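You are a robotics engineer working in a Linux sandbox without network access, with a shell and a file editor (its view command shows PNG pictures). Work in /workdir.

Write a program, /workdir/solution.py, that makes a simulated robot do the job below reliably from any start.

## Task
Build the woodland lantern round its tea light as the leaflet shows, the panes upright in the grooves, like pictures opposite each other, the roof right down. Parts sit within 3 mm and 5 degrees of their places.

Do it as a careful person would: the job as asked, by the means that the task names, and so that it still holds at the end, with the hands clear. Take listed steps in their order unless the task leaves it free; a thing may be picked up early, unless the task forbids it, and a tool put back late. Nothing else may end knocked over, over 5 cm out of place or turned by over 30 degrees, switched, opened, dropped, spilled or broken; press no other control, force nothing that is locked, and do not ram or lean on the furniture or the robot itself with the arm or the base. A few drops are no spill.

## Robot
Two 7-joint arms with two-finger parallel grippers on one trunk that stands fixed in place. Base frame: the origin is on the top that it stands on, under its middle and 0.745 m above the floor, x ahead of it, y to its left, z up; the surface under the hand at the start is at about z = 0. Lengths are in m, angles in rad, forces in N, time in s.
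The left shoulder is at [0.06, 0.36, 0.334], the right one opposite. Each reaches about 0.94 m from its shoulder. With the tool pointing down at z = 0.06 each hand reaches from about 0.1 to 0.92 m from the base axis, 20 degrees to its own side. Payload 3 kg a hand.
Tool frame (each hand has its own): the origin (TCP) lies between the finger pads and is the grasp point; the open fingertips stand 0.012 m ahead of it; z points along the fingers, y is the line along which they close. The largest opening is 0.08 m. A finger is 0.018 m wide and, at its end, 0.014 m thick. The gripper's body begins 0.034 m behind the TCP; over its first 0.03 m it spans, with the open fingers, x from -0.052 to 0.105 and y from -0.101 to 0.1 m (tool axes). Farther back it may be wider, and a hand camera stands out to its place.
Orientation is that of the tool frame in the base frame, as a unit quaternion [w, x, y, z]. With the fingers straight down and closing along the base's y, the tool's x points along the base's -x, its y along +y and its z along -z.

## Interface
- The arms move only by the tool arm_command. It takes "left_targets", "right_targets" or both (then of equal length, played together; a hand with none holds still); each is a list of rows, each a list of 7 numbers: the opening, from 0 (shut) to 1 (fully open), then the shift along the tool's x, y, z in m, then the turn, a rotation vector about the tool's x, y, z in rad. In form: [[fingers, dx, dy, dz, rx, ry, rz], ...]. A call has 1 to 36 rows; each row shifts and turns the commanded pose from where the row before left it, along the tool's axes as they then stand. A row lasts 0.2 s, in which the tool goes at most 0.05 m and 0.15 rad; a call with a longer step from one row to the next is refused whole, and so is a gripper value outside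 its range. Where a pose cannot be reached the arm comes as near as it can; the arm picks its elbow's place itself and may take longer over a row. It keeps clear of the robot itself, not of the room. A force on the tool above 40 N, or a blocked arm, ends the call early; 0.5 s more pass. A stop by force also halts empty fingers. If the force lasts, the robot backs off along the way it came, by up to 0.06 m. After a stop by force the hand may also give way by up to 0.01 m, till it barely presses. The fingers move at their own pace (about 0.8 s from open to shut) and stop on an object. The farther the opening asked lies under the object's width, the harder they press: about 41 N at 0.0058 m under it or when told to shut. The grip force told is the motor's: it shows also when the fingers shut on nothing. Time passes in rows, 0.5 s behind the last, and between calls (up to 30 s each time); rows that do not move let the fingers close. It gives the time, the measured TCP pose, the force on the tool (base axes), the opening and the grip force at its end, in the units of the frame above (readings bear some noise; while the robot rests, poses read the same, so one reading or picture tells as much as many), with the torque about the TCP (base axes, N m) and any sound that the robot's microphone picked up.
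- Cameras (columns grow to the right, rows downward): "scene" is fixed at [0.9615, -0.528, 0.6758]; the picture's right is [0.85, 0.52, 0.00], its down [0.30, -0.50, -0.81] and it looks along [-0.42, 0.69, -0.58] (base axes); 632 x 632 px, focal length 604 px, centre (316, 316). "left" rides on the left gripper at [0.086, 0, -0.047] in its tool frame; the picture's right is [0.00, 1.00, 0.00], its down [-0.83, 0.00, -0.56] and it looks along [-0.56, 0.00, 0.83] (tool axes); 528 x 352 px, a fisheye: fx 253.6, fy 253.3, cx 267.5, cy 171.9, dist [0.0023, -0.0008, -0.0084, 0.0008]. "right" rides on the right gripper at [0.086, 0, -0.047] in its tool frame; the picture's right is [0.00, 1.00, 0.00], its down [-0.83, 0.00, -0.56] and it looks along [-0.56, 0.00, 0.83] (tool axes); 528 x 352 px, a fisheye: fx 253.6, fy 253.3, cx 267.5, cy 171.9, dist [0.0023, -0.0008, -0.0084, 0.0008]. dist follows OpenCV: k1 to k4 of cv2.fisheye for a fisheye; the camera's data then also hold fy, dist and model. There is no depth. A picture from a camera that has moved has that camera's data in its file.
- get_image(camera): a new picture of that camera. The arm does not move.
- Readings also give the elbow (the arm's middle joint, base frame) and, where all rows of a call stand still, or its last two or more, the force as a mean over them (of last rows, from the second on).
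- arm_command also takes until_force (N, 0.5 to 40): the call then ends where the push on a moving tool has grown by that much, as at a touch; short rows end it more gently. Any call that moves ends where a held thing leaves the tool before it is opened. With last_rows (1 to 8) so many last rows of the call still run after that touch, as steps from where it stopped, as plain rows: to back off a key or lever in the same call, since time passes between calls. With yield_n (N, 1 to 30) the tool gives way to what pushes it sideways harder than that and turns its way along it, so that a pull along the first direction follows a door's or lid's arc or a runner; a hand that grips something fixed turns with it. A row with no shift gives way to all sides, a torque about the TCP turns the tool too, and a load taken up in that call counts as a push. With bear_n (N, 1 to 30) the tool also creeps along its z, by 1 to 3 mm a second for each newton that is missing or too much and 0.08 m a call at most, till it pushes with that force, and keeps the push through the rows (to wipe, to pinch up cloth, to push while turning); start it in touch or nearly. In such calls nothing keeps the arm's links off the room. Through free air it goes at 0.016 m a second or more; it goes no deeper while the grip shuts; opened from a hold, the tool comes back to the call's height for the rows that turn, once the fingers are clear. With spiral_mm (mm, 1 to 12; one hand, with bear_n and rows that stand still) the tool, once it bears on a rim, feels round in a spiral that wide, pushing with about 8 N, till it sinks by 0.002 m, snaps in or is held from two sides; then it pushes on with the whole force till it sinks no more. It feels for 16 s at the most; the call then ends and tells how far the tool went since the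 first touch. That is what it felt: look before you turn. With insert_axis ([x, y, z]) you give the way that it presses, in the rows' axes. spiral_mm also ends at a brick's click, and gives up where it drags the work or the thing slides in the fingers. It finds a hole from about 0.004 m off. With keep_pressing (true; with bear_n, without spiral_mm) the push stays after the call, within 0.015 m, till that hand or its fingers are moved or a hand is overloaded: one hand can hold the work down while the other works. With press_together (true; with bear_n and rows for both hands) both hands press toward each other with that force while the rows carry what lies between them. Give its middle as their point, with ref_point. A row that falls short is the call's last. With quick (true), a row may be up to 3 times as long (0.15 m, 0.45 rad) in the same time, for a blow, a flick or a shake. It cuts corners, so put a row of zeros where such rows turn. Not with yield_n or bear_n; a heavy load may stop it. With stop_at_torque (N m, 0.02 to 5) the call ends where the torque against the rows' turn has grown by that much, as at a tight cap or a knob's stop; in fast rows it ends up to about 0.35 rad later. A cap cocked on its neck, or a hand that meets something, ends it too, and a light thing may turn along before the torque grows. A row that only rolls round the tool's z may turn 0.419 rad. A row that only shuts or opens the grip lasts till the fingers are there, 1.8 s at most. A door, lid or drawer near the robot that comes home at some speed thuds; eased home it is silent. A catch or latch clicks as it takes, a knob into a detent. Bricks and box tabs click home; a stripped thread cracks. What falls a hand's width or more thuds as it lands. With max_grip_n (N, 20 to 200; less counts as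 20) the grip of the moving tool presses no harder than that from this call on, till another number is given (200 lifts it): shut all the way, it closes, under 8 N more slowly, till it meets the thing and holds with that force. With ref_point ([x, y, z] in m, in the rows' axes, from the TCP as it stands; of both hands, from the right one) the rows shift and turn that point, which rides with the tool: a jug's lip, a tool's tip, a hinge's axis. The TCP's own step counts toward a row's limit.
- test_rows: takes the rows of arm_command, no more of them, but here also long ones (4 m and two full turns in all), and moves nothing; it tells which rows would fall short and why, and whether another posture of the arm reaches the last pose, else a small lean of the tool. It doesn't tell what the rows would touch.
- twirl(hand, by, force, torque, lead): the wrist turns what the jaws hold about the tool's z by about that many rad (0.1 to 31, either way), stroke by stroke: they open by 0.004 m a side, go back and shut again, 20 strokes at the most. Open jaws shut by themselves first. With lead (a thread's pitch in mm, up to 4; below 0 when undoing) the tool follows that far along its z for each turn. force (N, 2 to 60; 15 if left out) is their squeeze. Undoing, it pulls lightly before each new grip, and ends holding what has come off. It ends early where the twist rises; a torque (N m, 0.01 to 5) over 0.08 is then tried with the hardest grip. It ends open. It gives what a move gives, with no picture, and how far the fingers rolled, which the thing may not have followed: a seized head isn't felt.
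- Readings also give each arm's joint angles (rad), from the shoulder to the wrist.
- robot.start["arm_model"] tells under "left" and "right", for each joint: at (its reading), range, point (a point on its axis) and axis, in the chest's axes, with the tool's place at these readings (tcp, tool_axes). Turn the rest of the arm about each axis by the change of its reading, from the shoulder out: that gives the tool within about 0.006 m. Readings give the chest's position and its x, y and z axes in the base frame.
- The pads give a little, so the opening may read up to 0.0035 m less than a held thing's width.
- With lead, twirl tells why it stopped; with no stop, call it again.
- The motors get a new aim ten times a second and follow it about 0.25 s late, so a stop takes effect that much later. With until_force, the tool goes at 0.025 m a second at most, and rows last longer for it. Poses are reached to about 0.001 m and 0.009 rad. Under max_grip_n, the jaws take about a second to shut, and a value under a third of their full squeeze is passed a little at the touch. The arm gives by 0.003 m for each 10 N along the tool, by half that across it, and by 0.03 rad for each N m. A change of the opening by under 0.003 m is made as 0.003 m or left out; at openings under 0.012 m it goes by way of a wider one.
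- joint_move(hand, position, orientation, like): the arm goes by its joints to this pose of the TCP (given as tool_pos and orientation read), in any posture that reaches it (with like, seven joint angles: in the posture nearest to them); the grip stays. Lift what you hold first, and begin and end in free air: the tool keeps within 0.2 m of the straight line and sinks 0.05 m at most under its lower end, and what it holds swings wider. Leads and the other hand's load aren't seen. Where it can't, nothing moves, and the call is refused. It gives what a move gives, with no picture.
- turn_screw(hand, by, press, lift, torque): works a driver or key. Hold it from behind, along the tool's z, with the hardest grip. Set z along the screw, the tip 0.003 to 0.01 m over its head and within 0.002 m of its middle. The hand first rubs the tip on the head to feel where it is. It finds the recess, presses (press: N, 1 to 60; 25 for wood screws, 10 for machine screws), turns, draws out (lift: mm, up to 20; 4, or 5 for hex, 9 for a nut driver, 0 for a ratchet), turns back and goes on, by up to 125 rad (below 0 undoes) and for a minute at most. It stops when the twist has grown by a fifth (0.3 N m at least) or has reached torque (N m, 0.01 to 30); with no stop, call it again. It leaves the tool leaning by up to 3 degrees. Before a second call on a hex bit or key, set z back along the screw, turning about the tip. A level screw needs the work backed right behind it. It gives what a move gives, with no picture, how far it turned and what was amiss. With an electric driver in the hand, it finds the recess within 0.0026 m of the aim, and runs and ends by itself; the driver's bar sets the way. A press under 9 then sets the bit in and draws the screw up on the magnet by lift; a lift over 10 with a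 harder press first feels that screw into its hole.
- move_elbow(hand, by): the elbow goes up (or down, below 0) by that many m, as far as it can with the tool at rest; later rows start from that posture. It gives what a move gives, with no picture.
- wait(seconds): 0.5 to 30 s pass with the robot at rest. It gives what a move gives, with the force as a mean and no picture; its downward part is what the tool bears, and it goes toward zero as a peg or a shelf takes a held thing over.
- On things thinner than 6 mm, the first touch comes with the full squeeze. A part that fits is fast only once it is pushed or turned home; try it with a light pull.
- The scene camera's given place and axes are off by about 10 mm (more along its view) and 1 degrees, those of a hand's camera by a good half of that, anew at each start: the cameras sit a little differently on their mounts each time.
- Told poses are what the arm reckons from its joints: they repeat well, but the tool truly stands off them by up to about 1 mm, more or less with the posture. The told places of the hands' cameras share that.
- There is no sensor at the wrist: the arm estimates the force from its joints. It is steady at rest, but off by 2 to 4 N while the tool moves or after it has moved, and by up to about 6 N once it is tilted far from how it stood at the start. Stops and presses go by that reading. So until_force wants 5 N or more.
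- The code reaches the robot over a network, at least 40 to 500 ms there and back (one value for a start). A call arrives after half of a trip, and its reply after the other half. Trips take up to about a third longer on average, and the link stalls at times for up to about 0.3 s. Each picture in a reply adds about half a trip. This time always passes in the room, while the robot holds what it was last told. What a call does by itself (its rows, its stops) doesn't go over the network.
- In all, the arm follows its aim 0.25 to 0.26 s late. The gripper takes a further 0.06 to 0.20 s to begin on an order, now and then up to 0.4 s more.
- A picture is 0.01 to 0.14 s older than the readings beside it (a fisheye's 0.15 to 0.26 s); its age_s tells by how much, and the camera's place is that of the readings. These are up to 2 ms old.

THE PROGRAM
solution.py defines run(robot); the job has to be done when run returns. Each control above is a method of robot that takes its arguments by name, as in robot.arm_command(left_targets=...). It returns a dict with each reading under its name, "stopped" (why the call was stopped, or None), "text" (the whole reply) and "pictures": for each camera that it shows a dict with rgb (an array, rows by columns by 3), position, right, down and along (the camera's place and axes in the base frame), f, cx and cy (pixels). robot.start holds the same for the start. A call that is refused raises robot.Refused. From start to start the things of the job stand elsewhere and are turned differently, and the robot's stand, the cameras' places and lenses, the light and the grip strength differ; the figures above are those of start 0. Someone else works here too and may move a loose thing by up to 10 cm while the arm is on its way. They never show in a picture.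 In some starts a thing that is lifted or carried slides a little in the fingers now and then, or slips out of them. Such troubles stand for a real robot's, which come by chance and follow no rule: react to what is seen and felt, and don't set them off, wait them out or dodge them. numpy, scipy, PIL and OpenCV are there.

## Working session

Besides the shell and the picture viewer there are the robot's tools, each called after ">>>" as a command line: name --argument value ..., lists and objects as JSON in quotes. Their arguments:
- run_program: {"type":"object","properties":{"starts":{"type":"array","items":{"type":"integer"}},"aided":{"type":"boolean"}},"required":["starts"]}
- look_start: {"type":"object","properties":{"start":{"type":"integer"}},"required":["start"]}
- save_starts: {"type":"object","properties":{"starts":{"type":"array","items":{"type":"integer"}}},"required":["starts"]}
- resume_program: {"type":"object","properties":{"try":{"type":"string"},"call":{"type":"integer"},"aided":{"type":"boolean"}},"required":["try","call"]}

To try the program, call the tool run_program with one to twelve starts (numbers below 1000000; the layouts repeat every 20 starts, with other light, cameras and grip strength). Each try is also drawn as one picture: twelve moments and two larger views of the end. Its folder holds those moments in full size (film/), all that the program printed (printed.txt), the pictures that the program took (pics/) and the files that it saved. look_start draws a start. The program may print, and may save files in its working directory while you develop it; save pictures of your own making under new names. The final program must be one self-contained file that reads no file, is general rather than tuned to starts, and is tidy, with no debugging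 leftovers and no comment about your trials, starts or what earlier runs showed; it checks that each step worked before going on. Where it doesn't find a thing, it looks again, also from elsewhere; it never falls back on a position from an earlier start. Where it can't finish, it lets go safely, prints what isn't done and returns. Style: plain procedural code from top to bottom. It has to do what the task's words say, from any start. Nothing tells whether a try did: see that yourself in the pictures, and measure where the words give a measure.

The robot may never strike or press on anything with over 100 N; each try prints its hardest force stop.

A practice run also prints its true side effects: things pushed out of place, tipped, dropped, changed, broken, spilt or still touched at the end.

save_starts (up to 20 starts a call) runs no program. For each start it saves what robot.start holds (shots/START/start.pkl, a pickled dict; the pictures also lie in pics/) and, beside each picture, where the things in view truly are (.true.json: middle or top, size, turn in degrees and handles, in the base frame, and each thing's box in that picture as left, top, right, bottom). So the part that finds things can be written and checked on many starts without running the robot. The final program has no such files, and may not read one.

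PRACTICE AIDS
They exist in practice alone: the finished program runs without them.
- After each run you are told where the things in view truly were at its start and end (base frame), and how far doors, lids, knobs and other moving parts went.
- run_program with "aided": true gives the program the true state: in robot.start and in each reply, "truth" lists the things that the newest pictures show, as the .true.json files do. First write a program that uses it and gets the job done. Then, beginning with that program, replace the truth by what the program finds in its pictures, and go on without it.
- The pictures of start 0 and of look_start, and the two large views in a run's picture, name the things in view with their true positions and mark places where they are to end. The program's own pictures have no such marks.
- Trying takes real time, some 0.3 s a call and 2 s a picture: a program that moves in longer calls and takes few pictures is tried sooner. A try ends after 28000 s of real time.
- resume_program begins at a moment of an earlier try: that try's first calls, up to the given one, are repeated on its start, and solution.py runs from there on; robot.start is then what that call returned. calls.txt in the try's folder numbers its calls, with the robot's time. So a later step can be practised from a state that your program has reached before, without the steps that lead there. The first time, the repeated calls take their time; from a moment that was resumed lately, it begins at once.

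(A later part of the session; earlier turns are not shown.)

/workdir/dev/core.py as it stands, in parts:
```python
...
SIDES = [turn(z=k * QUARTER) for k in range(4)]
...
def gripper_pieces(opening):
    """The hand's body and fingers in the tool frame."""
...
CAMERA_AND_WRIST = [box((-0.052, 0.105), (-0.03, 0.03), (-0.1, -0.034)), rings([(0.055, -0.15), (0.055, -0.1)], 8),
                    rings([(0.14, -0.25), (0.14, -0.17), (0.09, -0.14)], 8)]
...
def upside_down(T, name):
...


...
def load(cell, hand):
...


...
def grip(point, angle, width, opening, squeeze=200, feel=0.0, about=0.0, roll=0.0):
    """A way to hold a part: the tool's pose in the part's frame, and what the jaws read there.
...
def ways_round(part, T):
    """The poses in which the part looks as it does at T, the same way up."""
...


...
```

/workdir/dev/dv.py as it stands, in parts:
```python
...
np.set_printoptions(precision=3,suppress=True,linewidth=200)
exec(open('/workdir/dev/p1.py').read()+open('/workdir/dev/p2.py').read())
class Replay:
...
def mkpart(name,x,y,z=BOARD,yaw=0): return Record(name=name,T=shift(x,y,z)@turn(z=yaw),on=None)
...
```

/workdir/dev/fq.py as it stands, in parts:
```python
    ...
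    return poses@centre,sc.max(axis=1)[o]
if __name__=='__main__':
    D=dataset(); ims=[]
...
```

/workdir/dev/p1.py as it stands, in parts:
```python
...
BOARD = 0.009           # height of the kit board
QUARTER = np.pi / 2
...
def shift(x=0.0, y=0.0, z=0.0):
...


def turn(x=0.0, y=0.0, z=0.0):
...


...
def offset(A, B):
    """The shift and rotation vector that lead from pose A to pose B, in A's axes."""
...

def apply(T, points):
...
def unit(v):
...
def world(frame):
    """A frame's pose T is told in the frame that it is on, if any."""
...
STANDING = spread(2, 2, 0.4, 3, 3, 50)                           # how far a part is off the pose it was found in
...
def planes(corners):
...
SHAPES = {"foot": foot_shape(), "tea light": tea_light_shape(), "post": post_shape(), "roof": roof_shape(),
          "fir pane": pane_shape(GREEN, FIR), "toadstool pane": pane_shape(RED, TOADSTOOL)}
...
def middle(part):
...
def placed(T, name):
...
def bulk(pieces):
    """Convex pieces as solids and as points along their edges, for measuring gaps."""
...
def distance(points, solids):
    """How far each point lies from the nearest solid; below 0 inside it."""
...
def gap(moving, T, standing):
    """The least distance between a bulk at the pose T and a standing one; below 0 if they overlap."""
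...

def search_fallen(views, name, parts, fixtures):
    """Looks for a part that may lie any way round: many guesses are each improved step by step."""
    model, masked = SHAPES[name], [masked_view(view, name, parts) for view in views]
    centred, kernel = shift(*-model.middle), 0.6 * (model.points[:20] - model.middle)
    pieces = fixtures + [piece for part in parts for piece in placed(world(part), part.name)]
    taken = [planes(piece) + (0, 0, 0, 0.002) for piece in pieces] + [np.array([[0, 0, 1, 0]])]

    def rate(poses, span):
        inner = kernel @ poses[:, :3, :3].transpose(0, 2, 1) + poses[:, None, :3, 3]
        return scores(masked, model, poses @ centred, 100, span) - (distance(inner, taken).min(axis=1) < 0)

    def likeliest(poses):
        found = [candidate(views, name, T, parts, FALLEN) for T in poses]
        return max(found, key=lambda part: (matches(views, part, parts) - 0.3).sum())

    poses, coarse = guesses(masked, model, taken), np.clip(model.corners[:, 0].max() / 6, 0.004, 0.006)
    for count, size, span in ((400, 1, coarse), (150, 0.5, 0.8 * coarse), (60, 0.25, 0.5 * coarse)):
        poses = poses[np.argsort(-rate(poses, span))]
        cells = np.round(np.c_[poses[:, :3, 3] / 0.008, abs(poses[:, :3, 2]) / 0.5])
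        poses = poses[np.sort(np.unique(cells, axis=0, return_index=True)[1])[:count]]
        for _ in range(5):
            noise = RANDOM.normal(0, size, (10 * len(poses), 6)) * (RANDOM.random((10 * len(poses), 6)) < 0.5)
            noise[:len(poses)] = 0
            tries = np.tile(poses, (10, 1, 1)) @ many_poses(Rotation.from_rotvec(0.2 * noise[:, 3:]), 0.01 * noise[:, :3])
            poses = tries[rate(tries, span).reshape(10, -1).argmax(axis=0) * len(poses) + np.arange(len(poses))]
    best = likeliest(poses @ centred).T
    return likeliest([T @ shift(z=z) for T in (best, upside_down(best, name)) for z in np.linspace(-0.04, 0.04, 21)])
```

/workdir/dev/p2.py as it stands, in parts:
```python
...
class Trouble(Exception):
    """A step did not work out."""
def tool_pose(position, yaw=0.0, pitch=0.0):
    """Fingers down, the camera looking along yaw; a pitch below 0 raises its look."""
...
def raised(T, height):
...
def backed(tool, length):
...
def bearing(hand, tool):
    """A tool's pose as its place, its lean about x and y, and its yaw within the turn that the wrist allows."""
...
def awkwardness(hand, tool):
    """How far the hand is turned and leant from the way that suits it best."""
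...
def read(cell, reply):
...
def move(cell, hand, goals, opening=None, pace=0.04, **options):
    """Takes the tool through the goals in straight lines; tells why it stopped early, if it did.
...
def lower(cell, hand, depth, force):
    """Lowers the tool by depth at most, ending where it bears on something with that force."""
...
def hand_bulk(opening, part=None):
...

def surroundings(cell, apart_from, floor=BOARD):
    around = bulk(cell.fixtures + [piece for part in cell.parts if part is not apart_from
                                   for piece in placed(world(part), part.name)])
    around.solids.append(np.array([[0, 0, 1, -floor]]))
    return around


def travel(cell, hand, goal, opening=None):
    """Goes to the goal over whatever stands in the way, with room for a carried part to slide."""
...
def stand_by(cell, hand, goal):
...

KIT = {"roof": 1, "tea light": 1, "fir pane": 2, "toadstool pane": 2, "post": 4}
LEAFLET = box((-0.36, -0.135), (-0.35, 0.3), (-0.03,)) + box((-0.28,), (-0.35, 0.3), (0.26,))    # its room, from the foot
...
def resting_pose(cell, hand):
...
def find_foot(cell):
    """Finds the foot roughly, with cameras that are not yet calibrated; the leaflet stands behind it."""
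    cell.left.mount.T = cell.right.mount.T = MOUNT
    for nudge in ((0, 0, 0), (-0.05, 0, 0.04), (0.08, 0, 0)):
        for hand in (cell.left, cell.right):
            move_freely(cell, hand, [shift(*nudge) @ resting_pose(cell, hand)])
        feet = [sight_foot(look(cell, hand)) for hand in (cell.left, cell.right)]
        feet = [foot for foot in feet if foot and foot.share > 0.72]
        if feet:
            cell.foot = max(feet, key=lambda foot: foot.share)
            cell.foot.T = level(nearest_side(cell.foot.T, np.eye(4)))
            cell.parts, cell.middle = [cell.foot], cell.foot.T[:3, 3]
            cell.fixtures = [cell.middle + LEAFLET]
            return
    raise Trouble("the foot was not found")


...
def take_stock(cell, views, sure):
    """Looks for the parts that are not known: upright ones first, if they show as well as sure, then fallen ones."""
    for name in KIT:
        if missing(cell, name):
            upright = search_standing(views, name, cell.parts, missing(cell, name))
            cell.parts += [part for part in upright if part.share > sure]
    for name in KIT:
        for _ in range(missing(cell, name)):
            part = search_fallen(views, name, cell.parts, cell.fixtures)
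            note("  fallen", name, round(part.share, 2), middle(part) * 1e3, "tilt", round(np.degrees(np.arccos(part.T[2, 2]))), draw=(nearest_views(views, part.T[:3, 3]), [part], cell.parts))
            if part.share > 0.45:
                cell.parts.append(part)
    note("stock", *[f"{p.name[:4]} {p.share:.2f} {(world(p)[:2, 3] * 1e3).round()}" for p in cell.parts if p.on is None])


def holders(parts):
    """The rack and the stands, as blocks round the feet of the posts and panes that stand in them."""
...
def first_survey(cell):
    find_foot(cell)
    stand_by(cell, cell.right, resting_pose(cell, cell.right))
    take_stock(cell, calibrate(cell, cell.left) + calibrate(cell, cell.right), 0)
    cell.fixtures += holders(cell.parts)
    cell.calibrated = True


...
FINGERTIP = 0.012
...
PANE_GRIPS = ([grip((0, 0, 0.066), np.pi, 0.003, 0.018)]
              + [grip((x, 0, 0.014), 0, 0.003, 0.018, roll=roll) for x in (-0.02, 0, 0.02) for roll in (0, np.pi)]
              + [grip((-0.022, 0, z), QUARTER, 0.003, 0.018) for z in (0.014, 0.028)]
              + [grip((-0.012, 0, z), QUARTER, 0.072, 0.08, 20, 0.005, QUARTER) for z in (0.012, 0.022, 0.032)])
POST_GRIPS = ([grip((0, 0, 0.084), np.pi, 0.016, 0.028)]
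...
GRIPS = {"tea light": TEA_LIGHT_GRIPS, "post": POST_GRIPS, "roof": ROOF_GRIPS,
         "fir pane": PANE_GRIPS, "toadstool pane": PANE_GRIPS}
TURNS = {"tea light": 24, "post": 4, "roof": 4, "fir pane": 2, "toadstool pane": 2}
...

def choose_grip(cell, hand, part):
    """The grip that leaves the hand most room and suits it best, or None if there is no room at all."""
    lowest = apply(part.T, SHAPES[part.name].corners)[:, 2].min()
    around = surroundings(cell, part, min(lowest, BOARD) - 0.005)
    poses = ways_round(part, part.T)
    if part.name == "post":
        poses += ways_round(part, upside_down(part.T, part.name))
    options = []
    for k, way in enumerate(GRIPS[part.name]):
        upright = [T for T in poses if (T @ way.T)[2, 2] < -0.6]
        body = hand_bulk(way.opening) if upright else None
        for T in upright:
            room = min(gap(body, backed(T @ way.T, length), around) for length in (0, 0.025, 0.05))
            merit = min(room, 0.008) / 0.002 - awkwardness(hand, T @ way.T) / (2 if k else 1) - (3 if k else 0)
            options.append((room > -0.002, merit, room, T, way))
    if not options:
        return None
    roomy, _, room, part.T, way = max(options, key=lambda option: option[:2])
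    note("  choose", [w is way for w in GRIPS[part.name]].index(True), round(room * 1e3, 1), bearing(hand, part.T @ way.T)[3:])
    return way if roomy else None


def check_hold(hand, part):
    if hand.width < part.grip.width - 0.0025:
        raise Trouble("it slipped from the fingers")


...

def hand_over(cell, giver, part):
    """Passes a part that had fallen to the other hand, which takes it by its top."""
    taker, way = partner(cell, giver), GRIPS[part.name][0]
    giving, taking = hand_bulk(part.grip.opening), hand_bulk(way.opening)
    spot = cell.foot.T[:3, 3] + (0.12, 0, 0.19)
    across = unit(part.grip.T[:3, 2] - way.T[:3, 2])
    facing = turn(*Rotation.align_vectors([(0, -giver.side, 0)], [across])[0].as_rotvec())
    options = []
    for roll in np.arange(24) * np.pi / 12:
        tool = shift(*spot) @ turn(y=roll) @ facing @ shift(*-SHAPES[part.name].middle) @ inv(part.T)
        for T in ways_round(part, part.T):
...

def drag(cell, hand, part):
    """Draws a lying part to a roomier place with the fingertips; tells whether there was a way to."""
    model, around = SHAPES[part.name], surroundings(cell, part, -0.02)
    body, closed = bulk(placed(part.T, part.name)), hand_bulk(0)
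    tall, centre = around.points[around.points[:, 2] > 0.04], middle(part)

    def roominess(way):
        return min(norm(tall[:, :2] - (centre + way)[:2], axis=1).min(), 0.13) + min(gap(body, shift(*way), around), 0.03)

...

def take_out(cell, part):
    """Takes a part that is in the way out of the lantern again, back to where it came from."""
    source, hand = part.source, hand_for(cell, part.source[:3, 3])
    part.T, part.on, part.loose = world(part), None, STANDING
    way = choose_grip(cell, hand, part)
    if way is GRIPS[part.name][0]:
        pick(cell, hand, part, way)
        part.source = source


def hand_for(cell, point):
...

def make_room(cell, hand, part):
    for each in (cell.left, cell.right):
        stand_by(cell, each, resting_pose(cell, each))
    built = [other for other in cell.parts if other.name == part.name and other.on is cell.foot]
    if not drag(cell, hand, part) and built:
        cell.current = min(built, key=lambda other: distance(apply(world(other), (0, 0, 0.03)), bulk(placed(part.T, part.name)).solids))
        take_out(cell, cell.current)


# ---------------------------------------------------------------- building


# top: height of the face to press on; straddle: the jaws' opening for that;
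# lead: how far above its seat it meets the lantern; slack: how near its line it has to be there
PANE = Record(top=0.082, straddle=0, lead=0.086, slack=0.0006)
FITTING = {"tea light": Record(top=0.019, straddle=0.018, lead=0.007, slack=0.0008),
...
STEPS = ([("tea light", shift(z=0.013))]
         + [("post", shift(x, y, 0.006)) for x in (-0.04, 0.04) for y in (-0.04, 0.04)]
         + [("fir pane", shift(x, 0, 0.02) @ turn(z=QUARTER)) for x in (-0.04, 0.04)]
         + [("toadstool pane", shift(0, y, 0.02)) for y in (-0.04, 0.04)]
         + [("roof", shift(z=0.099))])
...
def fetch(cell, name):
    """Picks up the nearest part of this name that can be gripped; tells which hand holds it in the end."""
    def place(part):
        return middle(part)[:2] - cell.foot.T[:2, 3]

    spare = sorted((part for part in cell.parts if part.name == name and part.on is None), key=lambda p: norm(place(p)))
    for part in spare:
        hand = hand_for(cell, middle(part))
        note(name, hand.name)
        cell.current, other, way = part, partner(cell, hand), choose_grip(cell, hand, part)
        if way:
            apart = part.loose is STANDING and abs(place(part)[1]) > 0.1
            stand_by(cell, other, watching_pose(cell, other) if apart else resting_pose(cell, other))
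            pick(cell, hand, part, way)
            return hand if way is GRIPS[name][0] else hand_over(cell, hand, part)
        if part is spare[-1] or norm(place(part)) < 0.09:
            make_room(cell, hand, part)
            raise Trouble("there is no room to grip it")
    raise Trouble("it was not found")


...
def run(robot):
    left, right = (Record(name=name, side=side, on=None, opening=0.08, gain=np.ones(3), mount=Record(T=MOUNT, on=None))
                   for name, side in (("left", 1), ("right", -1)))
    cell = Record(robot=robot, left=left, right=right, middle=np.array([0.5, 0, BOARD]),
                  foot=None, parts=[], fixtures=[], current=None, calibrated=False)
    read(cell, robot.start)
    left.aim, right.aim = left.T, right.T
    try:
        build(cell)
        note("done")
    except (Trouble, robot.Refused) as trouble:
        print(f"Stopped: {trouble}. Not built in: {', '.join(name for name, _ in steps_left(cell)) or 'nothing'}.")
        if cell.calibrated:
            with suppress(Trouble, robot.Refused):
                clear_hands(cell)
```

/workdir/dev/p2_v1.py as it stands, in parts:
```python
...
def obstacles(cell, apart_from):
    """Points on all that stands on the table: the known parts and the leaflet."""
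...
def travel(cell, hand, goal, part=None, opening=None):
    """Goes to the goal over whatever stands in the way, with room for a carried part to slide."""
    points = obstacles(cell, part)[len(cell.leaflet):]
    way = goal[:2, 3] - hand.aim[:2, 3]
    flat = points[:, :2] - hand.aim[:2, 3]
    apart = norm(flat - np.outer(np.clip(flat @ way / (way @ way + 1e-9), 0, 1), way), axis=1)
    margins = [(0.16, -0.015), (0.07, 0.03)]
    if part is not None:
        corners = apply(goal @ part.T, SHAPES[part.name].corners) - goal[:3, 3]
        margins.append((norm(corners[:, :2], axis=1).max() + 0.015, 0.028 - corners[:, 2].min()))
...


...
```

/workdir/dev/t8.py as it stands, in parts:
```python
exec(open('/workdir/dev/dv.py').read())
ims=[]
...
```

View /workdir/start0/pics/000_scene.png

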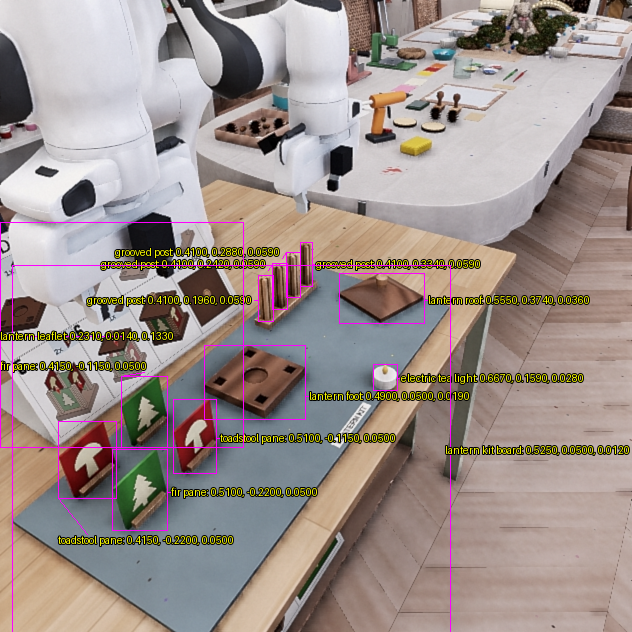

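```bash
cd /workdir && cp dev/p1.py dev/p1_v2.py && cp dev/p2.py dev/p2_v2.py && python3 - <<'E'
s=open('dev/p2.py').read()
a=s.index('def drag(cell, hand, part):'); b=s.index('def take_out(cell, part):')
new='''def overlap(points, pieces):
    """The area, in square millimetres, that the shadow of some points shares with the shadows of the pieces."""
    own, *others = (cv2.convexHull(np.float32(each)[:, :2] * 1000) for each in [points] + pieces)
    return sum(cv2.intersectConvexConvex(own, other)[0] for other in others)


def ways_out(cell, part):
    """Straight ways over the board that lead a lying part to more room, the best first."""
    corners, centre = np.concatenate(placed(part.T, part.name)), middle(part)
    others = [piece for other in cell.parts if other is not part for piece in placed(world(other), other.name)]
    body, around = bulk(placed(part.T, part.name)), surroundings(cell, part, -1)
    tall, pieces = around.points[around.points[:, 2] > 0.04], cell.holders + others

    def roominess(way):
        return (min(norm(tall[:, :2] - (centre + way)[:2], axis=1).min(), 0.13) - 0.1 * norm(way)
                + min(gap(body, shift(*way), around), 0.03) - overlap(corners + way, pieces) / 50000)

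    ways = [length * turn(z=k * np.pi / 8)[:3, 0] for k in range(16) for length in (0.03, 0.06, 0.09, 0.12, 0.16)]
    ways = [way for way in ways if (abs(centre + way - cell.middle - (0.035, 0, 0))[:2] < (0.125, 0.33)).all()
            and overlap(np.r_[corners, corners + way], pieces) < overlap(corners, pieces) + 40
            and roominess(way) > roominess(0 * way) + 0.005]
    return sorted(ways, key=roominess, reverse=True)


def plan_drag(cell, hand, part):
    """Where to set the shut fingertips on a lying part and which way to draw it, or None."""
    model, around, closed = SHAPES[part.name], surroundings(cell, part, -0.02), hand_bulk(0)
    if apply(part.T, model.corners)[:, 2].max() > 0.07:
        return None

    def passes(tool, way):
        return all(gap(closed, shift(*way * share) @ tool, around) > 0.004 for share in np.linspace(1, 0, 7))

    touches = raised(part.T, model.corners[:, 1].max()) @ shift(*model.middle)
    touches = apply(touches, 0.7 * (np.r_[model.points[:15], [model.middle]] - model.middle))
    tools = [backed(tool_pose(touch, k * np.pi / 8, pitch), FINGERTIP)
             for touch in touches for k in range(16) for pitch in (-0.2, 0, 0.25, 0.5)]
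    tools = [tool for tool in tools if passes(tool, np.array([0, 0, 0.03]))]
    for way in ways_out(cell, part):
        ahead = middle(part) + 0.015 * unit(way)
        for tool in sorted(tools, key=lambda T: norm(T[:2, 3] - ahead[:2]) / 0.01 + awkwardness(hand, T))[:80]:
            if passes(tool, way):
                return tool, way
    return None


def drag(cell, hand, tool, way):
    """Sets the fingertips on a part and draws it slowly along."""
    travel(cell, hand, raised(tool, 0.03), 0)
    move(cell, hand, [raised(tool, 0.012)])
    lower(cell, hand, 0.025, 6)
    stopped = move(cell, hand, [shift(*way) @ hand.aim], pace=0.003, bear_n=6)
    note("  dragged", way * 1e3, stopped, hand.force, offset(hand.aim, hand.T) * 1e3)
    hand.aim = hand.T


'''
s=s[:a]+new+s[b:]
a=s.index('def make_room('); b=s.index('# ---------------------------------------------------------------- building')
s=s[:a]+'''def make_room(cell, hand, part):
    """Draws a fallen part into the open, or else takes out the built post that a fallen post lies against."""
    for each in (cell.left, cell.right):
        stand_by(cell, each, resting_pose(cell, each))
    plan = plan_drag(cell, hand, part)
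    posts = [post for post in cell.parts if post.name == part.name == "post" and post.on is cell.foot]
    if plan:
        drag(cell, hand, *plan)
    elif posts and by_the_lantern(cell, part):
        solids = bulk(placed(part.T, part.name)).solids
        cell.current = min(posts, key=lambda post: distance(apply(world(post), (0, 0, 0.03)), solids))
        take_out(cell, cell.current)


'''+s[b:]
s=s.replace('''def make_room(cell, hand, part):''','''def by_the_lantern(cell, part):
    return norm(middle(part)[:2] - cell.foot.T[:2, 3]) < 0.09


def make_room(cell, hand, part):''')
s=s.replace("if part is spare[-1] or norm(place(part)) < 0.09:","if part is spare[-1] or by_the_lantern(cell, part):")
s=s.replace('''    around = bulk(cell.fixtures + [piece for part in cell.parts if part is not apart_from
                                   for piece in placed(world(part), part.name)])''','''    around = bulk([cell.middle + LEAFLET] + obstacles(cell, apart_from))''')
s=s.replace('''def surroundings(cell''','''def obstacles(cell, apart_from=None):
    """The pieces of all that is on the board."""
    parts = [part for part in cell.parts if part is not apart_from]
    return cell.holders + [piece for part in parts for piece in placed(world(part), part.name)]


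def surroundings(cell''')
s=s.replace('''    others = [piece for other in cell.parts if other is not part for piece in placed(world(other), other.name)]
''','').replace("cell.holders + others","obstacles(cell, part)")
s=s.replace("            cell.fixtures = [cell.middle + LEAFLET]\n","")
s=s.replace("cell.parts, cell.fixtures)","cell.parts, [cell.middle + LEAFLET] + obstacles(cell))")
s=s.replace("cell.fixtures += holders(cell.parts)","cell.holders = holders(cell.parts)").replace("fixtures=[]","holders=[]")
open('dev/p2.py','w').write(s)
s=open('dev/p1.py').read()
s=s.replace("def search_fallen(views, name, parts, fixtures):","def search_fallen(views, name, parts, pieces):")
s=s.replace("    pieces = fixtures + [piece for part in parts for piece in placed(world(part), part.name)]\n","")
open('dev/p1.py','w').write(s)
E
grep -n fixtures dev/p1.py dev/p2.py
cat > dev/t10.py <<'E'
exec(open('/workdir/dev/dv.py').read())
from multiprocessing import Pool
def note(*a,**k): pass
def mk(k):
    left, right = (Record(name=name, side=side, on=None) for name, side in (("left", 1), ("right", -1)))
    F=np.array([.49,0,BOARD]); foot=mkpart('foot',*F[:2]); cell=Record(left=left,right=right,foot=foot,middle=F,parts=[foot])
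    panes=[mkpart(n+' pane',F[0]+x,F[1]+y,yaw=QUARTER) for n,x,y in (('fir',-.075,-.165),('fir',.02,-.27),('toadstool',.02,-.165),('toadstool',-.075,-.27))]
    posts=[mkpart('post',F[0]-.08,F[1]+.146+.046*i) for i in range(4)]
    cell.holders=holders(panes+posts); src=panes[k].T[:3,3].copy(); dst=F+STEPS[5+k][1][:3,3]
    for p in panes: p.loose=STANDING
    built=5+k+(k%2==0)
    if k%2==0: panes[k],panes[k+1]=panes[k+1],panes[k]; k+=1
    cell.parts+=[Record(name=n,T=T,seat=T,on=foot) for n,T in STEPS[:built]]+panes[k+1:]+[mkpart('roof',F[0]+.06,F[1]+.3)]
    return cell,panes[k],src,dst
def settle(cell,part,xy,yaw,rng):
    """rest pose on what is low: least height of the middle over tilts"""
    S=[planes(p) for p in obstacles(cell)]; m=SHAPES[part.name]
    g=np.array([(x,0,z) for x in np.linspace(-.036,.036,10) for z in np.linspace(-.041,.041,11)])
    base=turn(z=yaw)@turn(x=QUARTER); P=apply(base,g)+(*xy,0); H=np.full(len(P),BOARD); H[P[:,0]<cell.middle[0]-.12]=0
    for z in np.arange(.011,.12,.002): H[distance(np.c_[P[:,:2],np.full(len(P),z)],S)<0]=z
    if H.max()>.04: return None
    from scipy.optimize import linprog
    r=linprog([0,0,1],A_ub=-np.c_[P[:,:2]-xy,np.ones(len(P))],b_ub=-H,bounds=[(-.6,.6)]*2+[(None,None)]).x
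    return shift(*xy,r[2]+.0015)@turn(np.arctan(r[1]),-np.arctan(r[0]),0)@base@shift(z=-.041)
def one(seed):
    rng=np.random.default_rng(seed); k=seed%4
    while True:
        cell,part,src,dst=mk(k); cell.parts=[p for p in cell.parts if p is not part]
        xy=(src+(dst-src)*np.clip(rng.uniform(-.3,1.2),0,1))[:2]+rng.normal(0,.045,2); yaw=rng.uniform(0,2*np.pi)
        T=settle(cell,part,xy,yaw,rng)
        if T is not None and xy[0]>cell.middle[0]-.13 and not (abs(xy-cell.middle[:2])<.06).all(): break
    hist=[]; xy0=xy.copy()
    for n in range(5):
        part.T=T; cell.parts.append(part); hand=hand_for(cell,middle(part))
        way=choose_grip(cell,hand,part)
        if way: return seed,k,xy0-cell.middle[:2],'ok',hist,[w is way for w in PANE_GRIPS].index(True)
        t=time.time(); plan=plan_drag(cell,hand,part)
        if not plan: return seed,k,xy0-cell.middle[:2],'STUCK',hist,len(ways_out(cell,part))
        hist.append((*(plan[1][:2]*1e3).round().astype(int).tolist(),round(time.time()-t))); xy=xy+plan[1][:2]; cell.parts.pop(); T=settle(cell,part,xy,yaw,rng)
        if T is None: return seed,k,xy0-cell.middle[:2],'BAD',hist,0
    return seed,k,xy0-cell.middle[:2],'LOOP',hist,0
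if __name__=='__main__':
    R=Pool().map(one,range(int(sys.argv[1])),1)
    for r in R:
        if r[3]!='ok' or len(r[4])>1: print(*r)
    for k in range(4): print(k,[sum(r[1]==k and r[3]=='ok' and len(r[4])==n for r in R) for n in range(4)],'fail',sum(r[1]==k and r[3]!='ok' for r in R))
E
nproc; time OMP_NUM_THREADS=1 OPENBLAS_NUM_THREADS=1 python3 dev/t10.py 80
```

```text
2
0 0 [-0.114 -0.108] STUCK [] 0
3 3 [-0.085 -0.361] STUCK [] 0
4 0 [-0.054 -0.092] STUCK [] 2
7 3 [-0.108 -0.221] STUCK [] 0
8 0 [-0.128 -0.195] STUCK [] 0
12 0 [-0.025 -0.119] STUCK [] 2
13 1 [-0.099  0.042] STUCK [] 0
14 2 [-0.043 -0.117] STUCK [] 0
15 3 [ 0.016 -0.105] STUCK [] 0
16 0 [-0.107 -0.159] STUCK [] 0
19 3 [-0.005 -0.149] STUCK [] 1
20 0 [-0.086 -0.154] STUCK [(0, 30, 3)] 0
23 3 [-0.12  -0.018] STUCK [] 0
24 0 [-0.053 -0.185] STUCK [] 2
26 2 [-0.125 -0.058] STUCK [] 0
27 3 [-0.122 -0.248] STUCK [] 0
28 0 [-0.033 -0.165] STUCK [] 0
34 2 [ 0.002 -0.109] STUCK [(-21, -21, 4)] 0
35 3 [-0.025 -0.154] STUCK [] 0
36 0 [-0.088 -0.177] STUCK [(0, 30, 4)] 0
38 2 [ 0.018 -0.099] STUCK [] 0
40 0 [-0.095 -0.068] STUCK [] 0
43 3 [ 0.012 -0.089] STUCK [(-28, -11, 3)] 0
44 0 [-0.07 -0.15] STUCK [] 1
47 3 [-0.01  -0.104] STUCK [(-21, -21, 4)] 0
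48 0 [-0.097 -0.014] STUCK [] 0
51 3 [-0.103 -0.18 ] STUCK [] 0
52 0 [-0.047 -0.169] STUCK [] 0
53 1 [-0.034 -0.092] STUCK [] 1
56 0 [-0.088 -0.061] STUCK [] 0
59 3 [-0.102 -0.274] STUCK [] 0
60 0 [-0.085 -0.098] STUCK [] 0
61 1 [-0.024 -0.255] STUCK [] 0
62 2 [-0.059 -0.109] STUCK [(-30, 0, 4)] 0
64 0 [-0.092 -0.153] STUCK [(11, 28, 4)] 0
65 1 [-0.012 -0.234] STUCK [] 0
68 0 [-0.002 -0.086] STUCK [] 0
72 0 [-0.091  0.008] STUCK [] 0
76 0 [-0.102 -0.078] STUCK [] 0
0 [1, 0, 0, 0] fail 19
1 [5, 11, 0, 0] fail 4
2 [9, 6, 0, 0] fail 5
3 [9, 0, 0, 0] fail 11
real	2m37.379s
user	5m3.996s
sys	0m0.129s
```

```bash
cd /workdir && cat > dev/t11.py <<'E'
exec(open('/workdir/dev/t10.py').read().split('def one')[0])
RICH=[grip((-0.012,0,z),QUARTER+lean,0.072,0.08,20,0.005,QUARTER,roll) for z in (.008,.02,.032,.044,.056,.066,.076) for lean in (-.5,-.25,0,.25,.5) for roll in (0,np.pi)]
B=hand_bulk(0.08); FING=bulk(gripper_pieces(0.08)[1:])
def sample(seed):
    rng=np.random.default_rng(seed); k=seed%4
    while True:
        cell,part,src,dst=mk(k); cell.parts=[p for p in cell.parts if p is not part]
        xy=(src+(dst-src)*np.clip(rng.uniform(-.3,1.2),0,1))[:2]+rng.normal(0,.045,2); yaw=rng.uniform(0,2*np.pi)
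        T=settle(cell,part,xy,yaw,rng)
        if T is not None and xy[0]>cell.middle[0]-.13 and not (abs(xy-cell.middle[:2])<.06).all(): break
    part.T=T; return cell,part,k,xy
def best(cell,part,grips,body=B,leaf=0):
    around=bulk([cell.middle+LEAFLET+(-leaf,0,0)]+obstacles(cell,part)); around.solids.append(np.array([[0,0,1,0.003]]))
    T=[T for T in ways_round(part,part.T) if (T@RICH[4].T)[2,2]<0][0]
    return max([min(gap(body,backed(T@w.T,l),around) for l in (0,.025,.05)) for w in grips if (T@w.T)[2,2]<-.6])
def one(seed):
    cell,part,k,xy=sample(seed)
    r=[best(cell,part,PANE_GRIPS[-3:]),best(cell,part,RICH),best(cell,part,RICH,leaf=.03),best(cell,part,RICH,FING)]
    cell.parts=[p for p in cell.parts if p.on or p.name=='roof' or p.name=='foot']
    r+=[best(cell,part,RICH)]
    return k,xy-cell.middle[:2],np.array(r)
if __name__=='__main__':
    R=Pool().map(one,range(int(sys.argv[1])),1)
    for k in range(4): print(k,np.mean([r[2]>-.002 for r in R if r[0]==k],0))
    for r in R[:80]:
        if r[2][1]<-.002: print(r[0],r[1],(r[2]*1e3).round())
E
time OMP_NUM_THREADS=1 OPENBLAS_NUM_THREADS=1 python3 dev/t11.py 200
```

```text
0 [0.02 0.24 0.46 0.88 0.64]
1 [0.3  0.7  0.7  0.96 0.94]
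2 [0.52 0.9  0.9  0.98 0.9 ]
3 [0.46 0.8  0.84 0.94 0.8 ]
0 [-0.114 -0.108] [-56. -55. -43. -29. -55.]
0 [-0.054 -0.092] [-24.  -6.  -6.   4.  -5.]
0 [-0.128 -0.195] [-35. -13.  -1.   7.   4.]
0 [-0.025 -0.119] [-11. -11. -11.   7. -11.]
1 [-0.099  0.042] [-56. -18.  -4.  14. -18.]
0 [-0.086 -0.154] [-41. -39. -12.   2. -39.]
3 [-0.12  -0.018] [-67. -17.  -5.  14. -17.]
0 [-0.053 -0.185] [-22. -18. -18.   3.   9.]
0 [-0.033 -0.165] [-23. -12. -12.  -0.  -0.]
1 [ 0.077 -0.117] [-30. -11. -11.  13.   7.]
0 [-0.095 -0.068] [-31.  -5.   7.  10.  -1.]
3 [ 0.012 -0.089] [-29. -13. -13.  -1. -13.]
0 [-0.07 -0.15] [-14.  -8.  -8.  19.  10.]
0 [-0.097 -0.014] [-41. -39. -18.  -7. -39.]
0 [-0.047 -0.169] [-24. -11. -11.   5.   5.]
1 [-0.034 -0.092] [-30.  -6.  -6.  12.   5.]
0 [-0.088 -0.061] [-40. -35. -17.  -2. -35.]
3 [-0.102 -0.274] [-46. -45. -26. -12. -45.]
0 [-0.085 -0.098] [-8. -8.  4. 10. -8.]
1 [-0.024 -0.255] [-20. -10. -10.  -0.  -0.]
0 [-0.092 -0.153] [-42. -25.  -7.   6. -25.]
1 [-0.012 -0.234] [-20. -19. -19.  -2.   9.]
0 [-0.002 -0.086] [-29. -15. -15.   0.   3.]
2 [ 0.001 -0.118] [-22.  -6.  -5.   5.  -6.]
0 [-0.091  0.008] [-43. -28. -26.  -1. -28.]
1 [ 0.064 -0.169] [-20.  -7.  -7.  -3.   2.]
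2 [-0.005 -0.095] [-30. -22. -20.  -7. -22.]
0 [-0.102 -0.078] [-27. -26.   0.  -8. -26.]
real	2m52.824s
user	5m42.803s
sys	0m0.169s
```

```bash
cd /workdir && python3 - <<'E'
import json,glob,numpy as np
for s in range(20):
    T=[]
    for f in glob.glob(f'shots/{s}/pics/*.true.json'):
        t=json.load(open(f)); T+=t if isinstance(t,list) else t.get('things',t)
    F=[x for x in T if 'foot' in x['name']][0]['centre']; L=[x for x in T if 'leaflet' in x['name']]
    if L:
        L=L[0]; print(s,F[:2],np.round(np.array(L['centre'])-[F[0],F[1],0],3),{k:v for k,v in L.items() if k not in('name','centre','box')})
E
python3 dev/st.py 0 2>/dev/null | head -0; grep -l "slipped\|left the tool" runs/0*/log.txt | head -50; for r in $(grep -l "fallen .*pane" runs/00*/log.txt runs/01[0-7]*/log.txt); do echo $r; grep -m2 "fallen .*pane" $r; done
```

```text
0 [0.49, 0.05] [-0.259 -0.036  0.133] {'size': [0.42, 0.193, 0.265], 'yaw': 87.0, 'tilt': 0, 'foot_top_z': [0.0, 0.265]}
1 [0.49, 0.05] [-0.252 -0.011  0.133] {'size': [0.42, 0.193, 0.265], 'yaw': 85.0, 'tilt': 0, 'foot_top_z': [0.0, 0.265]}
4 [0.49, 0.0] [-0.249  0.041  0.133] {'size': [0.42, 0.193, 0.265], 'yaw': 89.0, 'tilt': 0, 'foot_top_z': [0.0, 0.265]}
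5 [0.54, -0.05] [-0.243 -0.123  0.133] {'size': [0.42, 0.193, 0.265], 'yaw': 91.0, 'tilt': 0, 'foot_top_z': [0.0, 0.265]}
6 [0.54, 0.1] [-0.261 -0.036  0.133] {'size': [0.42, 0.193, 0.265], 'yaw': 92.0, 'tilt': 0, 'foot_top_z': [0.0, 0.265]}
7 [0.49, 0.05] [-0.246 -0.012  0.133] {'size': [0.42, 0.193, 0.265], 'yaw': 93.0, 'tilt': 0, 'foot_top_z': [0.0, 0.265]}
8 [0.54, 0.0] [-0.256 -0.025  0.133] {'size': [0.42, 0.193, 0.265], 'yaw': 86.0, 'tilt': 0, 'foot_top_z': [0.0, 0.265]}
9 [0.54, 0.0] [-0.248 -0.1    0.133] {'size': [0.42, 0.193, 0.265], 'yaw': 90.0, 'tilt': 0, 'foot_top_z': [0.0, 0.265]}
10 [0.49, -0.1] [-0.24  -0.032  0.133] {'size': [0.42, 0.193, 0.265], 'yaw': 90.0, 'tilt': 0, 'foot_top_z': [0.0, 0.265]}
11 [0.54, 0.0] [-0.26  -0.007  0.133] {'size': [0.42, 0.193, 0.265], 'yaw': 86.0, 'tilt': 0, 'foot_top_z': [0.0, 0.265]}
12 [0.54, 0.0] [-0.247 -0.017  0.133] {'size': [0.42, 0.193, 0.265], 'yaw': 90.0, 'tilt': 0, 'foot_top_z': [0.0, 0.265]}
13 [0.54, -0.1] [-0.261 -0.012  0.133] {'size': [0.42, 0.193, 0.265], 'yaw': 85.0, 'tilt': 0, 'foot_top_z': [0.0, 0.265]}
14 [0.54, 0.0] [-0.249 -0.014  0.133] {'size': [0.42, 0.193, 0.265], 'yaw': 90.0, 'tilt': 0, 'foot_top_z': [0.0, 0.265]}
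15 [0.54, 0.0] [-0.234 -0.106  0.133] {'size': [0.42, 0.193, 0.265], 'yaw': 91.0, 'tilt': 0, 'foot_top_z': [0.0, 0.265]}
16 [0.54, 0.0] [-0.251  0.05   0.133] {'size': [0.42, 0.193, 0.265], 'yaw': 93.0, 'tilt': 0, 'foot_top_z': [0.0, 0.265]}
17 [0.44, 0.1] [-0.248 -0.067  0.133] {'size': [0.42, 0.193, 0.265], 'yaw': 89.0, 'tilt': 0, 'foot_top_z': [0.0, 0.265]}
19 [0.54, 0.0] [-0.242 -0.02   0.133] {'size': [0.42, 0.193, 0.265], 'yaw': 89.0, 'tilt': 0, 'foot_top_z': [0.0, 0.265]}
runs/013_start24/log.txt
runs/013_start28/log.txt
runs/014_start42/log.txt
runs/014_start46/log.txt
runs/017_start60/log.txt
runs/019_start64/log.txt
runs/019_start66/log.txt
runs/020_start69/log.txt
runs/016_start62/log.txt
307   fallen toadstool pane 0.94 [527.7 -146.8 16.6] tilt 83
runs/016_start63/log.txt
271   fallen fir pane 0.95 [514.1 -115.9 10. ] tilt 90
runs/017_start60/log.txt
332   fallen toadstool pane 0.96 [535.2 -88.6 18.6] tilt 97
runs/017_start61/log.txt
275   fallen fir pane 0.93 [566.3 -158.1 11.2] tilt 90
301   fallen fir pane 0.91 [593.2 -184.5 10.5] tilt 90
runs/017_start63/log.txt
280   fallen fir pane 0.92 [512.1 -115.4 10.4] tilt 89
306   fallen fir pane 0.92 [558.3 -220.1 9.9] tilt 90grep: runs/00*/log.txt: No such file or directory
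```

```bash
cd /workdir && python3 - <<'E'
s=open('dev/p2.py').read()
s=s.replace('''              + [grip((-0.012, 0, z), QUARTER, 0.072, 0.08, 20, 0.005, QUARTER) for z in (0.012, 0.022, 0.032)])''',
'''              + [grip((-0.012, 0, z), QUARTER, 0.072, 0.08, 20, 0.005, QUARTER, lean, roll)
                 for z in np.arange(0.01, 0.08, 0.011) for lean in (-0.5, -0.25, 0, 0.25, 0.5) for roll in (0, np.pi)])''')
open('/tmp/p2x.py','w').write(s)
E
cat > /tmp/q.py <<'E'
exec(open('/workdir/dev/dv.py').read())
top=PANE_GRIPS[0]; A=hand_bulk(top.opening); B=hand_bulk(.08)
t=time.time(); hand_bulk(.08); print(time.time()-t)
for roll in (0,np.pi):
  for lean in (-.5,-.25,0,.25,.5):
    row=[]
    for z in np.arange(.01,.08,.011):
        W=turn(z=QUARTER)@shift(0,0,z)@turn(y=QUARTER+lean)@shift(z=-.012)@turn(z=roll)
        row.append(max(gap(A,inv(W)@turn(z=k*np.pi)@top.T,B) for k in (0,1)))
    print(roll,lean,(np.array(row)*1e3).round())
for name in ('post','roof','tea light','fir pane'):
    top=GRIPS[name][0]; A=hand_bulk(top.opening)
    print(name,[round(1e3*max(gap(A,inv(w.T)@turn(z=k*2*np.pi/TURNS[name])@top.T,hand_bulk(w.opening)) for k in range(TURNS[name]))) for w in GRIPS[name]])
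E
python3 /tmp/q.py
```

```text
0.013788938522338867
0 -0.5 [31. 29. 28. 23. 19. 10.  0.]
0 -0.25 [ 25.  20.  19.  15.   6.  -4. -15.]
0 0 [ 12.   9.   9.   5.  -6. -17. -28.]
0 0.25 [  1.  -5.  -6.  -6. -16. -27. -28.]
0 0.5 [-20. -23. -30. -39. -47. -49. -48.]
3.141592653589793 -0.5 [ 17.   7.  -2. -10. -16. -26. -30.]
3.141592653589793 -0.25 [ -0. -11. -22. -30. -26. -23. -20.]
3.141592653589793 0 [-15. -26. -29. -18. -11. -11. -11.]
3.141592653589793 0.25 [-23. -32. -21. -10. -10. -21. -30.]
3.141592653589793 0.5 [-30. -31. -30. -39. -47. -49. -48.]
post [-10, 37, 40, 31, 13, 27, 26, 31, 13, 13, 14, 16, 5]
roof [-10, 28, 28, 28, 28, 31, 31, 29, 29, 28, 28, 28, 28, 26, 26, 31, 31, 26, 26, 28, 28, 28, 28, 29, 29, 31, 31, 28, 28, 28, 28]
tea light [-10, 4]
fir pane [-10, 28, 28, 28, 28, 28, 28, 29, 17, 10, 9, 9]
```

```bash
cd /workdir && python3 - <<'E'
s=open('dev/p2.py').read()
def rep(a,b):
    global s
    assert s.count(a)==1,(s.count(a),a)
    s=s.replace(a,b)
rep('''              + [grip((-0.012, 0, z), QUARTER, 0.072, 0.08, 20, 0.005, QUARTER) for z in (0.012, 0.022, 0.032)])''',
'''              + [grip((-0.011, 0, z), QUARTER + lean, 0.072, 0.08, 20, 0.005, QUARTER, roll)
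                 for z in np.arange(0.012, 0.075, 0.01) for lean in (-0.5, -0.25, 0, 0.25, 0.5) for roll in (0, np.pi)])''')
a=s.index('def choose_grip('); b=s.index('def check_hold(')
s=s[:a]+'''def from_above(tool):
    """Whether the tool points down well enough, with its camera clear of the board."""
    return tool[2, 2] < -0.6 and apply(tool, CAMERA_AND_WRIST[0])[:, 2].min() > BOARD + 0.008


def room_for_two(part, way):
    """The gap that a hand with this grip leaves to another hand that takes the part by its top."""
    top = GRIPS[part.name][0]
    giving, taking = hand_bulk(way.opening), hand_bulk(top.opening)
    return max(gap(taking, T @ top.T, giving) for T in ways_round(part, inv(way.T)))


def choose_grip(cell, hand, part):
    """The grip that leaves the hand most room and suits it best, or None if there is no room at all."""
    lowest = apply(part.T, SHAPES[part.name].corners)[:, 2].min()
    around = surroundings(cell, part, min(lowest, BOARD) - 0.005)
    poses = ways_round(part, part.T)
    if part.name == "post":
        poses += ways_round(part, upside_down(part.T, part.name))
    options = []
    for way in GRIPS[part.name]:
        body, first = hand_bulk(way.opening), way is GRIPS[part.name][0]
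        for T in poses:
            tool = T @ way.T
            room = min(gap(body, backed(tool, length), around) for length in (0, 0.025, 0.05)) if from_above(tool) else -1
            if room > -0.002:
                detour = 0 if first else 3 if room_for_two(part, way) > 0.003 else 7
                merit = min(room, 0.008) / 0.002 - awkwardness(hand, tool) / (1 if first else 2) - detour
                options.append((merit, T, way))
    if not options:
        return None
    _, part.T, way = max(options, key=lambda option: option[0])
    note("  choose", [w is way for w in GRIPS[part.name]].index(True), round(gap(hand_bulk(way.opening), part.T @ way.T, around) * 1e3, 1), bearing(hand, part.T @ way.T)[3:])
    return way


'''+s[b:]
rep('''def hand_over(cell, giver, part):
    """Passes a part that had fallen to the other hand, which takes it by its top."""
''','''def open_place(cell, hand, part):
    """The tool's pose for setting its load down at the front of the board, with most room round the hand."""
    body, around = hand_bulk(part.grip.opening, part), surroundings(cell, part, -1)
    centred = shift(*-middle(part)) @ hand.T
    centred = raised(centred, -apply(centred, body.points)[:, 2].min())
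    tools = [shift(*cell.middle + (0.13, hand.side * y, 0)) @ turn(z=k * np.pi / 4) @ centred
             for y in (0, 0.1, 0.2, 0.3) for k in range(8)]
    return max(tools, key=lambda tool: min(*(gap(body, tool @ side, around) for side in SIDES[::2]), 0.04) / 0.01
               - awkwardness(hand, tool))


def hand_over(cell, giver, part):
    """Passes a part that had fallen to the other hand, which takes it by its top."""
    part.source = open_place(cell, giver, part)
    if room_for_two(part, part.grip) < 0.003:
        raise Trouble("it has to be set down in the open and gripped anew")
''')
rep('''    tall, pieces = around.points[around.points[:, 2] > 0.04], obstacles(cell, part)
''','''    tall, pieces = around.points[around.points[:, 2] > 0.04], obstacles(cell, part)
    # it slides off a holder that it lies on, and swivels past what only its corners meet
    kerbs = [piece for piece in pieces if piece[:, 2].max() > BOARD + 0.015 or not overlap(corners, [piece])]
    core = centre + 0.75 * (corners - centre)
''')
rep('''overlap(np.r_[corners, corners + way], pieces) < overlap(corners, pieces) + 40''','''overlap(np.r_[core, core + way], kerbs) < overlap(core, kerbs) + 20''')
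open('dev/p2.py','w').write(s)
s=open('dev/t10.py').read()
s=s.replace("if way: return seed,k,xy0-cell.middle[:2],'ok',hist,","if way: return seed,k,xy0-cell.middle[:2],'ok',hist+['carry']*(room_for_two(part,way)<.003),")
s=s.replace("'ok',hist+['carry']*(room_for_two(part,way)<.003),","'ok',hist+['carry']*int(room_for_two(part,way)<.003),")
open('dev/t10.py','w').write(s)
E
time OMP_NUM_THREADS=1 OPENBLAS_NUM_THREADS=1 python3 dev/t10.py 120
```

```text
0 0 [-0.114 -0.108] STUCK [] 0
4 0 [-0.054 -0.092] STUCK [] 3
8 0 [-0.128 -0.195] STUCK [] 0
12 0 [-0.025 -0.119] STUCK [] 7
13 1 [-0.099  0.042] STUCK [] 0
20 0 [-0.086 -0.154] STUCK [(0, 30, 4)] 0
23 3 [-0.12  -0.018] STUCK [] 0
24 0 [-0.053 -0.185] STUCK [(21, 21, 4)] 3
28 0 [-0.033 -0.165] STUCK [] 6
36 0 [-0.088 -0.177] STUCK [(0, 30, 4)] 0
40 0 [-0.095 -0.068] STUCK [] 0
44 0 [-0.07 -0.15] STUCK [] 1
48 0 [-0.097 -0.014] STUCK [] 0
52 0 [-0.047 -0.169] STUCK [] 4
53 1 [-0.034 -0.092] STUCK [] 2
56 0 [-0.088 -0.061] STUCK [] 1
60 0 [-0.085 -0.098] STUCK [] 2
61 1 [-0.024 -0.255] STUCK [] 9
64 0 [-0.092 -0.153] STUCK [] 1
65 1 [-0.012 -0.234] STUCK [] 16
68 0 [-0.002 -0.086] STUCK [] 0
72 0 [-0.091  0.008] STUCK [] 0
76 0 [-0.102 -0.078] STUCK [] 0
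80 0 [-0.066 -0.107] ok [(-11, -28, 3), 'carry'] 73
81 1 [-0.056 -0.167] STUCK [(0, 30, 4)] 2
84 0 [-0.063 -0.14 ] STUCK [] 0
88 0 [-0.123 -0.231] STUCK [] 0
89 1 [ 0.003 -0.085] STUCK [] 1
92 0 [-0.099 -0.126] STUCK [] 0
100 0 [-0.103 -0.01 ] STUCK [] 0
104 0 [-0.072 -0.103] STUCK [(-11, -28, 3)] 0
107 3 [-0.109 -0.063] STUCK [] 0
112 0 [-0.033 -0.191] STUCK [] 1
115 3 [-0.107 -0.069] STUCK [] 0
116 0 [-0.074 -0.122] STUCK [] 0
119 3 [-0.097 -0.098] ok [(46, -111, 3), 'carry'] 74
0 [2, 2, 1, 0] fail 25
1 [13, 11, 0, 0] fail 6
2 [20, 10, 0, 0] fail 0
3 [14, 12, 1, 0] fail 3
real	4m4.018s
user	7m57.467s
sys	0m0.547s
```

```bash
cd /workdir && cat > /tmp/q.py <<'E'
import pickle,glob,numpy as np
np.set_printoptions(precision=0,suppress=True)
for f in sorted(glob.glob('/workdir/runs/*/log.pkl')):
    try: L=pickle.load(open(f,'rb'))
    except Exception as e: continue
    last={}
    for i,(k,kw,r) in enumerate(L):
        if k!='arm_command': continue
        h='left' if 'left_targets' in kw else 'right'
        if 'max_grip_n' in kw: last[h]=(i,r['clock'],np.array(r[h+'_tool_pos']),r[h+'_opening'])
        if r['stopped'] and 'left the tool' in r['stopped'] and h in last:
            a=last[h]; print(f.split('/')[-2],i,h,'w',a[3],'calls',i-a[0],'dt',round(r['clock']-a[1],1),'from grip',(np.array(r[h+'_tool_pos'])-a[2])*1e3,'rows',len(kw[h+'_targets']))
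E
python3 /tmp/q.py; du -sh runs; df -h . | tail -1
```

```text
013_start24 159 left w 0.016 calls 2 dt 4.3 from grip [  31. -241.  135.] rows 20
013_start24 242 right w 0.003 calls 2 dt 2.7 from grip [  6.  61. 135.] rows 11
013_start28 292 left w 0.0211 calls 2 dt 2.9 from grip [  0.   0. 130.] rows 12
014_start42 49 left w 0.016 calls 2 dt 2.5 from grip [ 10. -44.  48.] rows 16
014_start46 49 left w 0.0159 calls 2 dt 4.4 from grip [  31. -141.   48.] rows 16
014_start46 210 left w 0.021 calls 1 dt 1.3 from grip [-0. -0. 21.] rows 3
017_start60 155 left w 0.0161 calls 2 dt 3.7 from grip [  56. -132.   65.] rows 19
019_start64 130 left w 0.016 calls 2 dt 4.0 from grip [ 115. -235.   49.] rows 12
019_start66 414 left w 0.0365 calls 3 dt 10.1 from grip [-131.  -45.   39.] rows 16
020_start69 132 left w 0.0161 calls 2 dt 4.3 from grip [ 24. -94.  49.] rows 17
020_start69 390 left w 0.0161 calls 116 dt 249.9 from grip [ 82. -67. 217.] rows 11
020_start69 547 left w 0.0211 calls 2 dt 3.9 from grip [ -38. -148.  133.] rows 13
5.6G	runs
/dev/vda        252G  8.0G   74G  10% /
```

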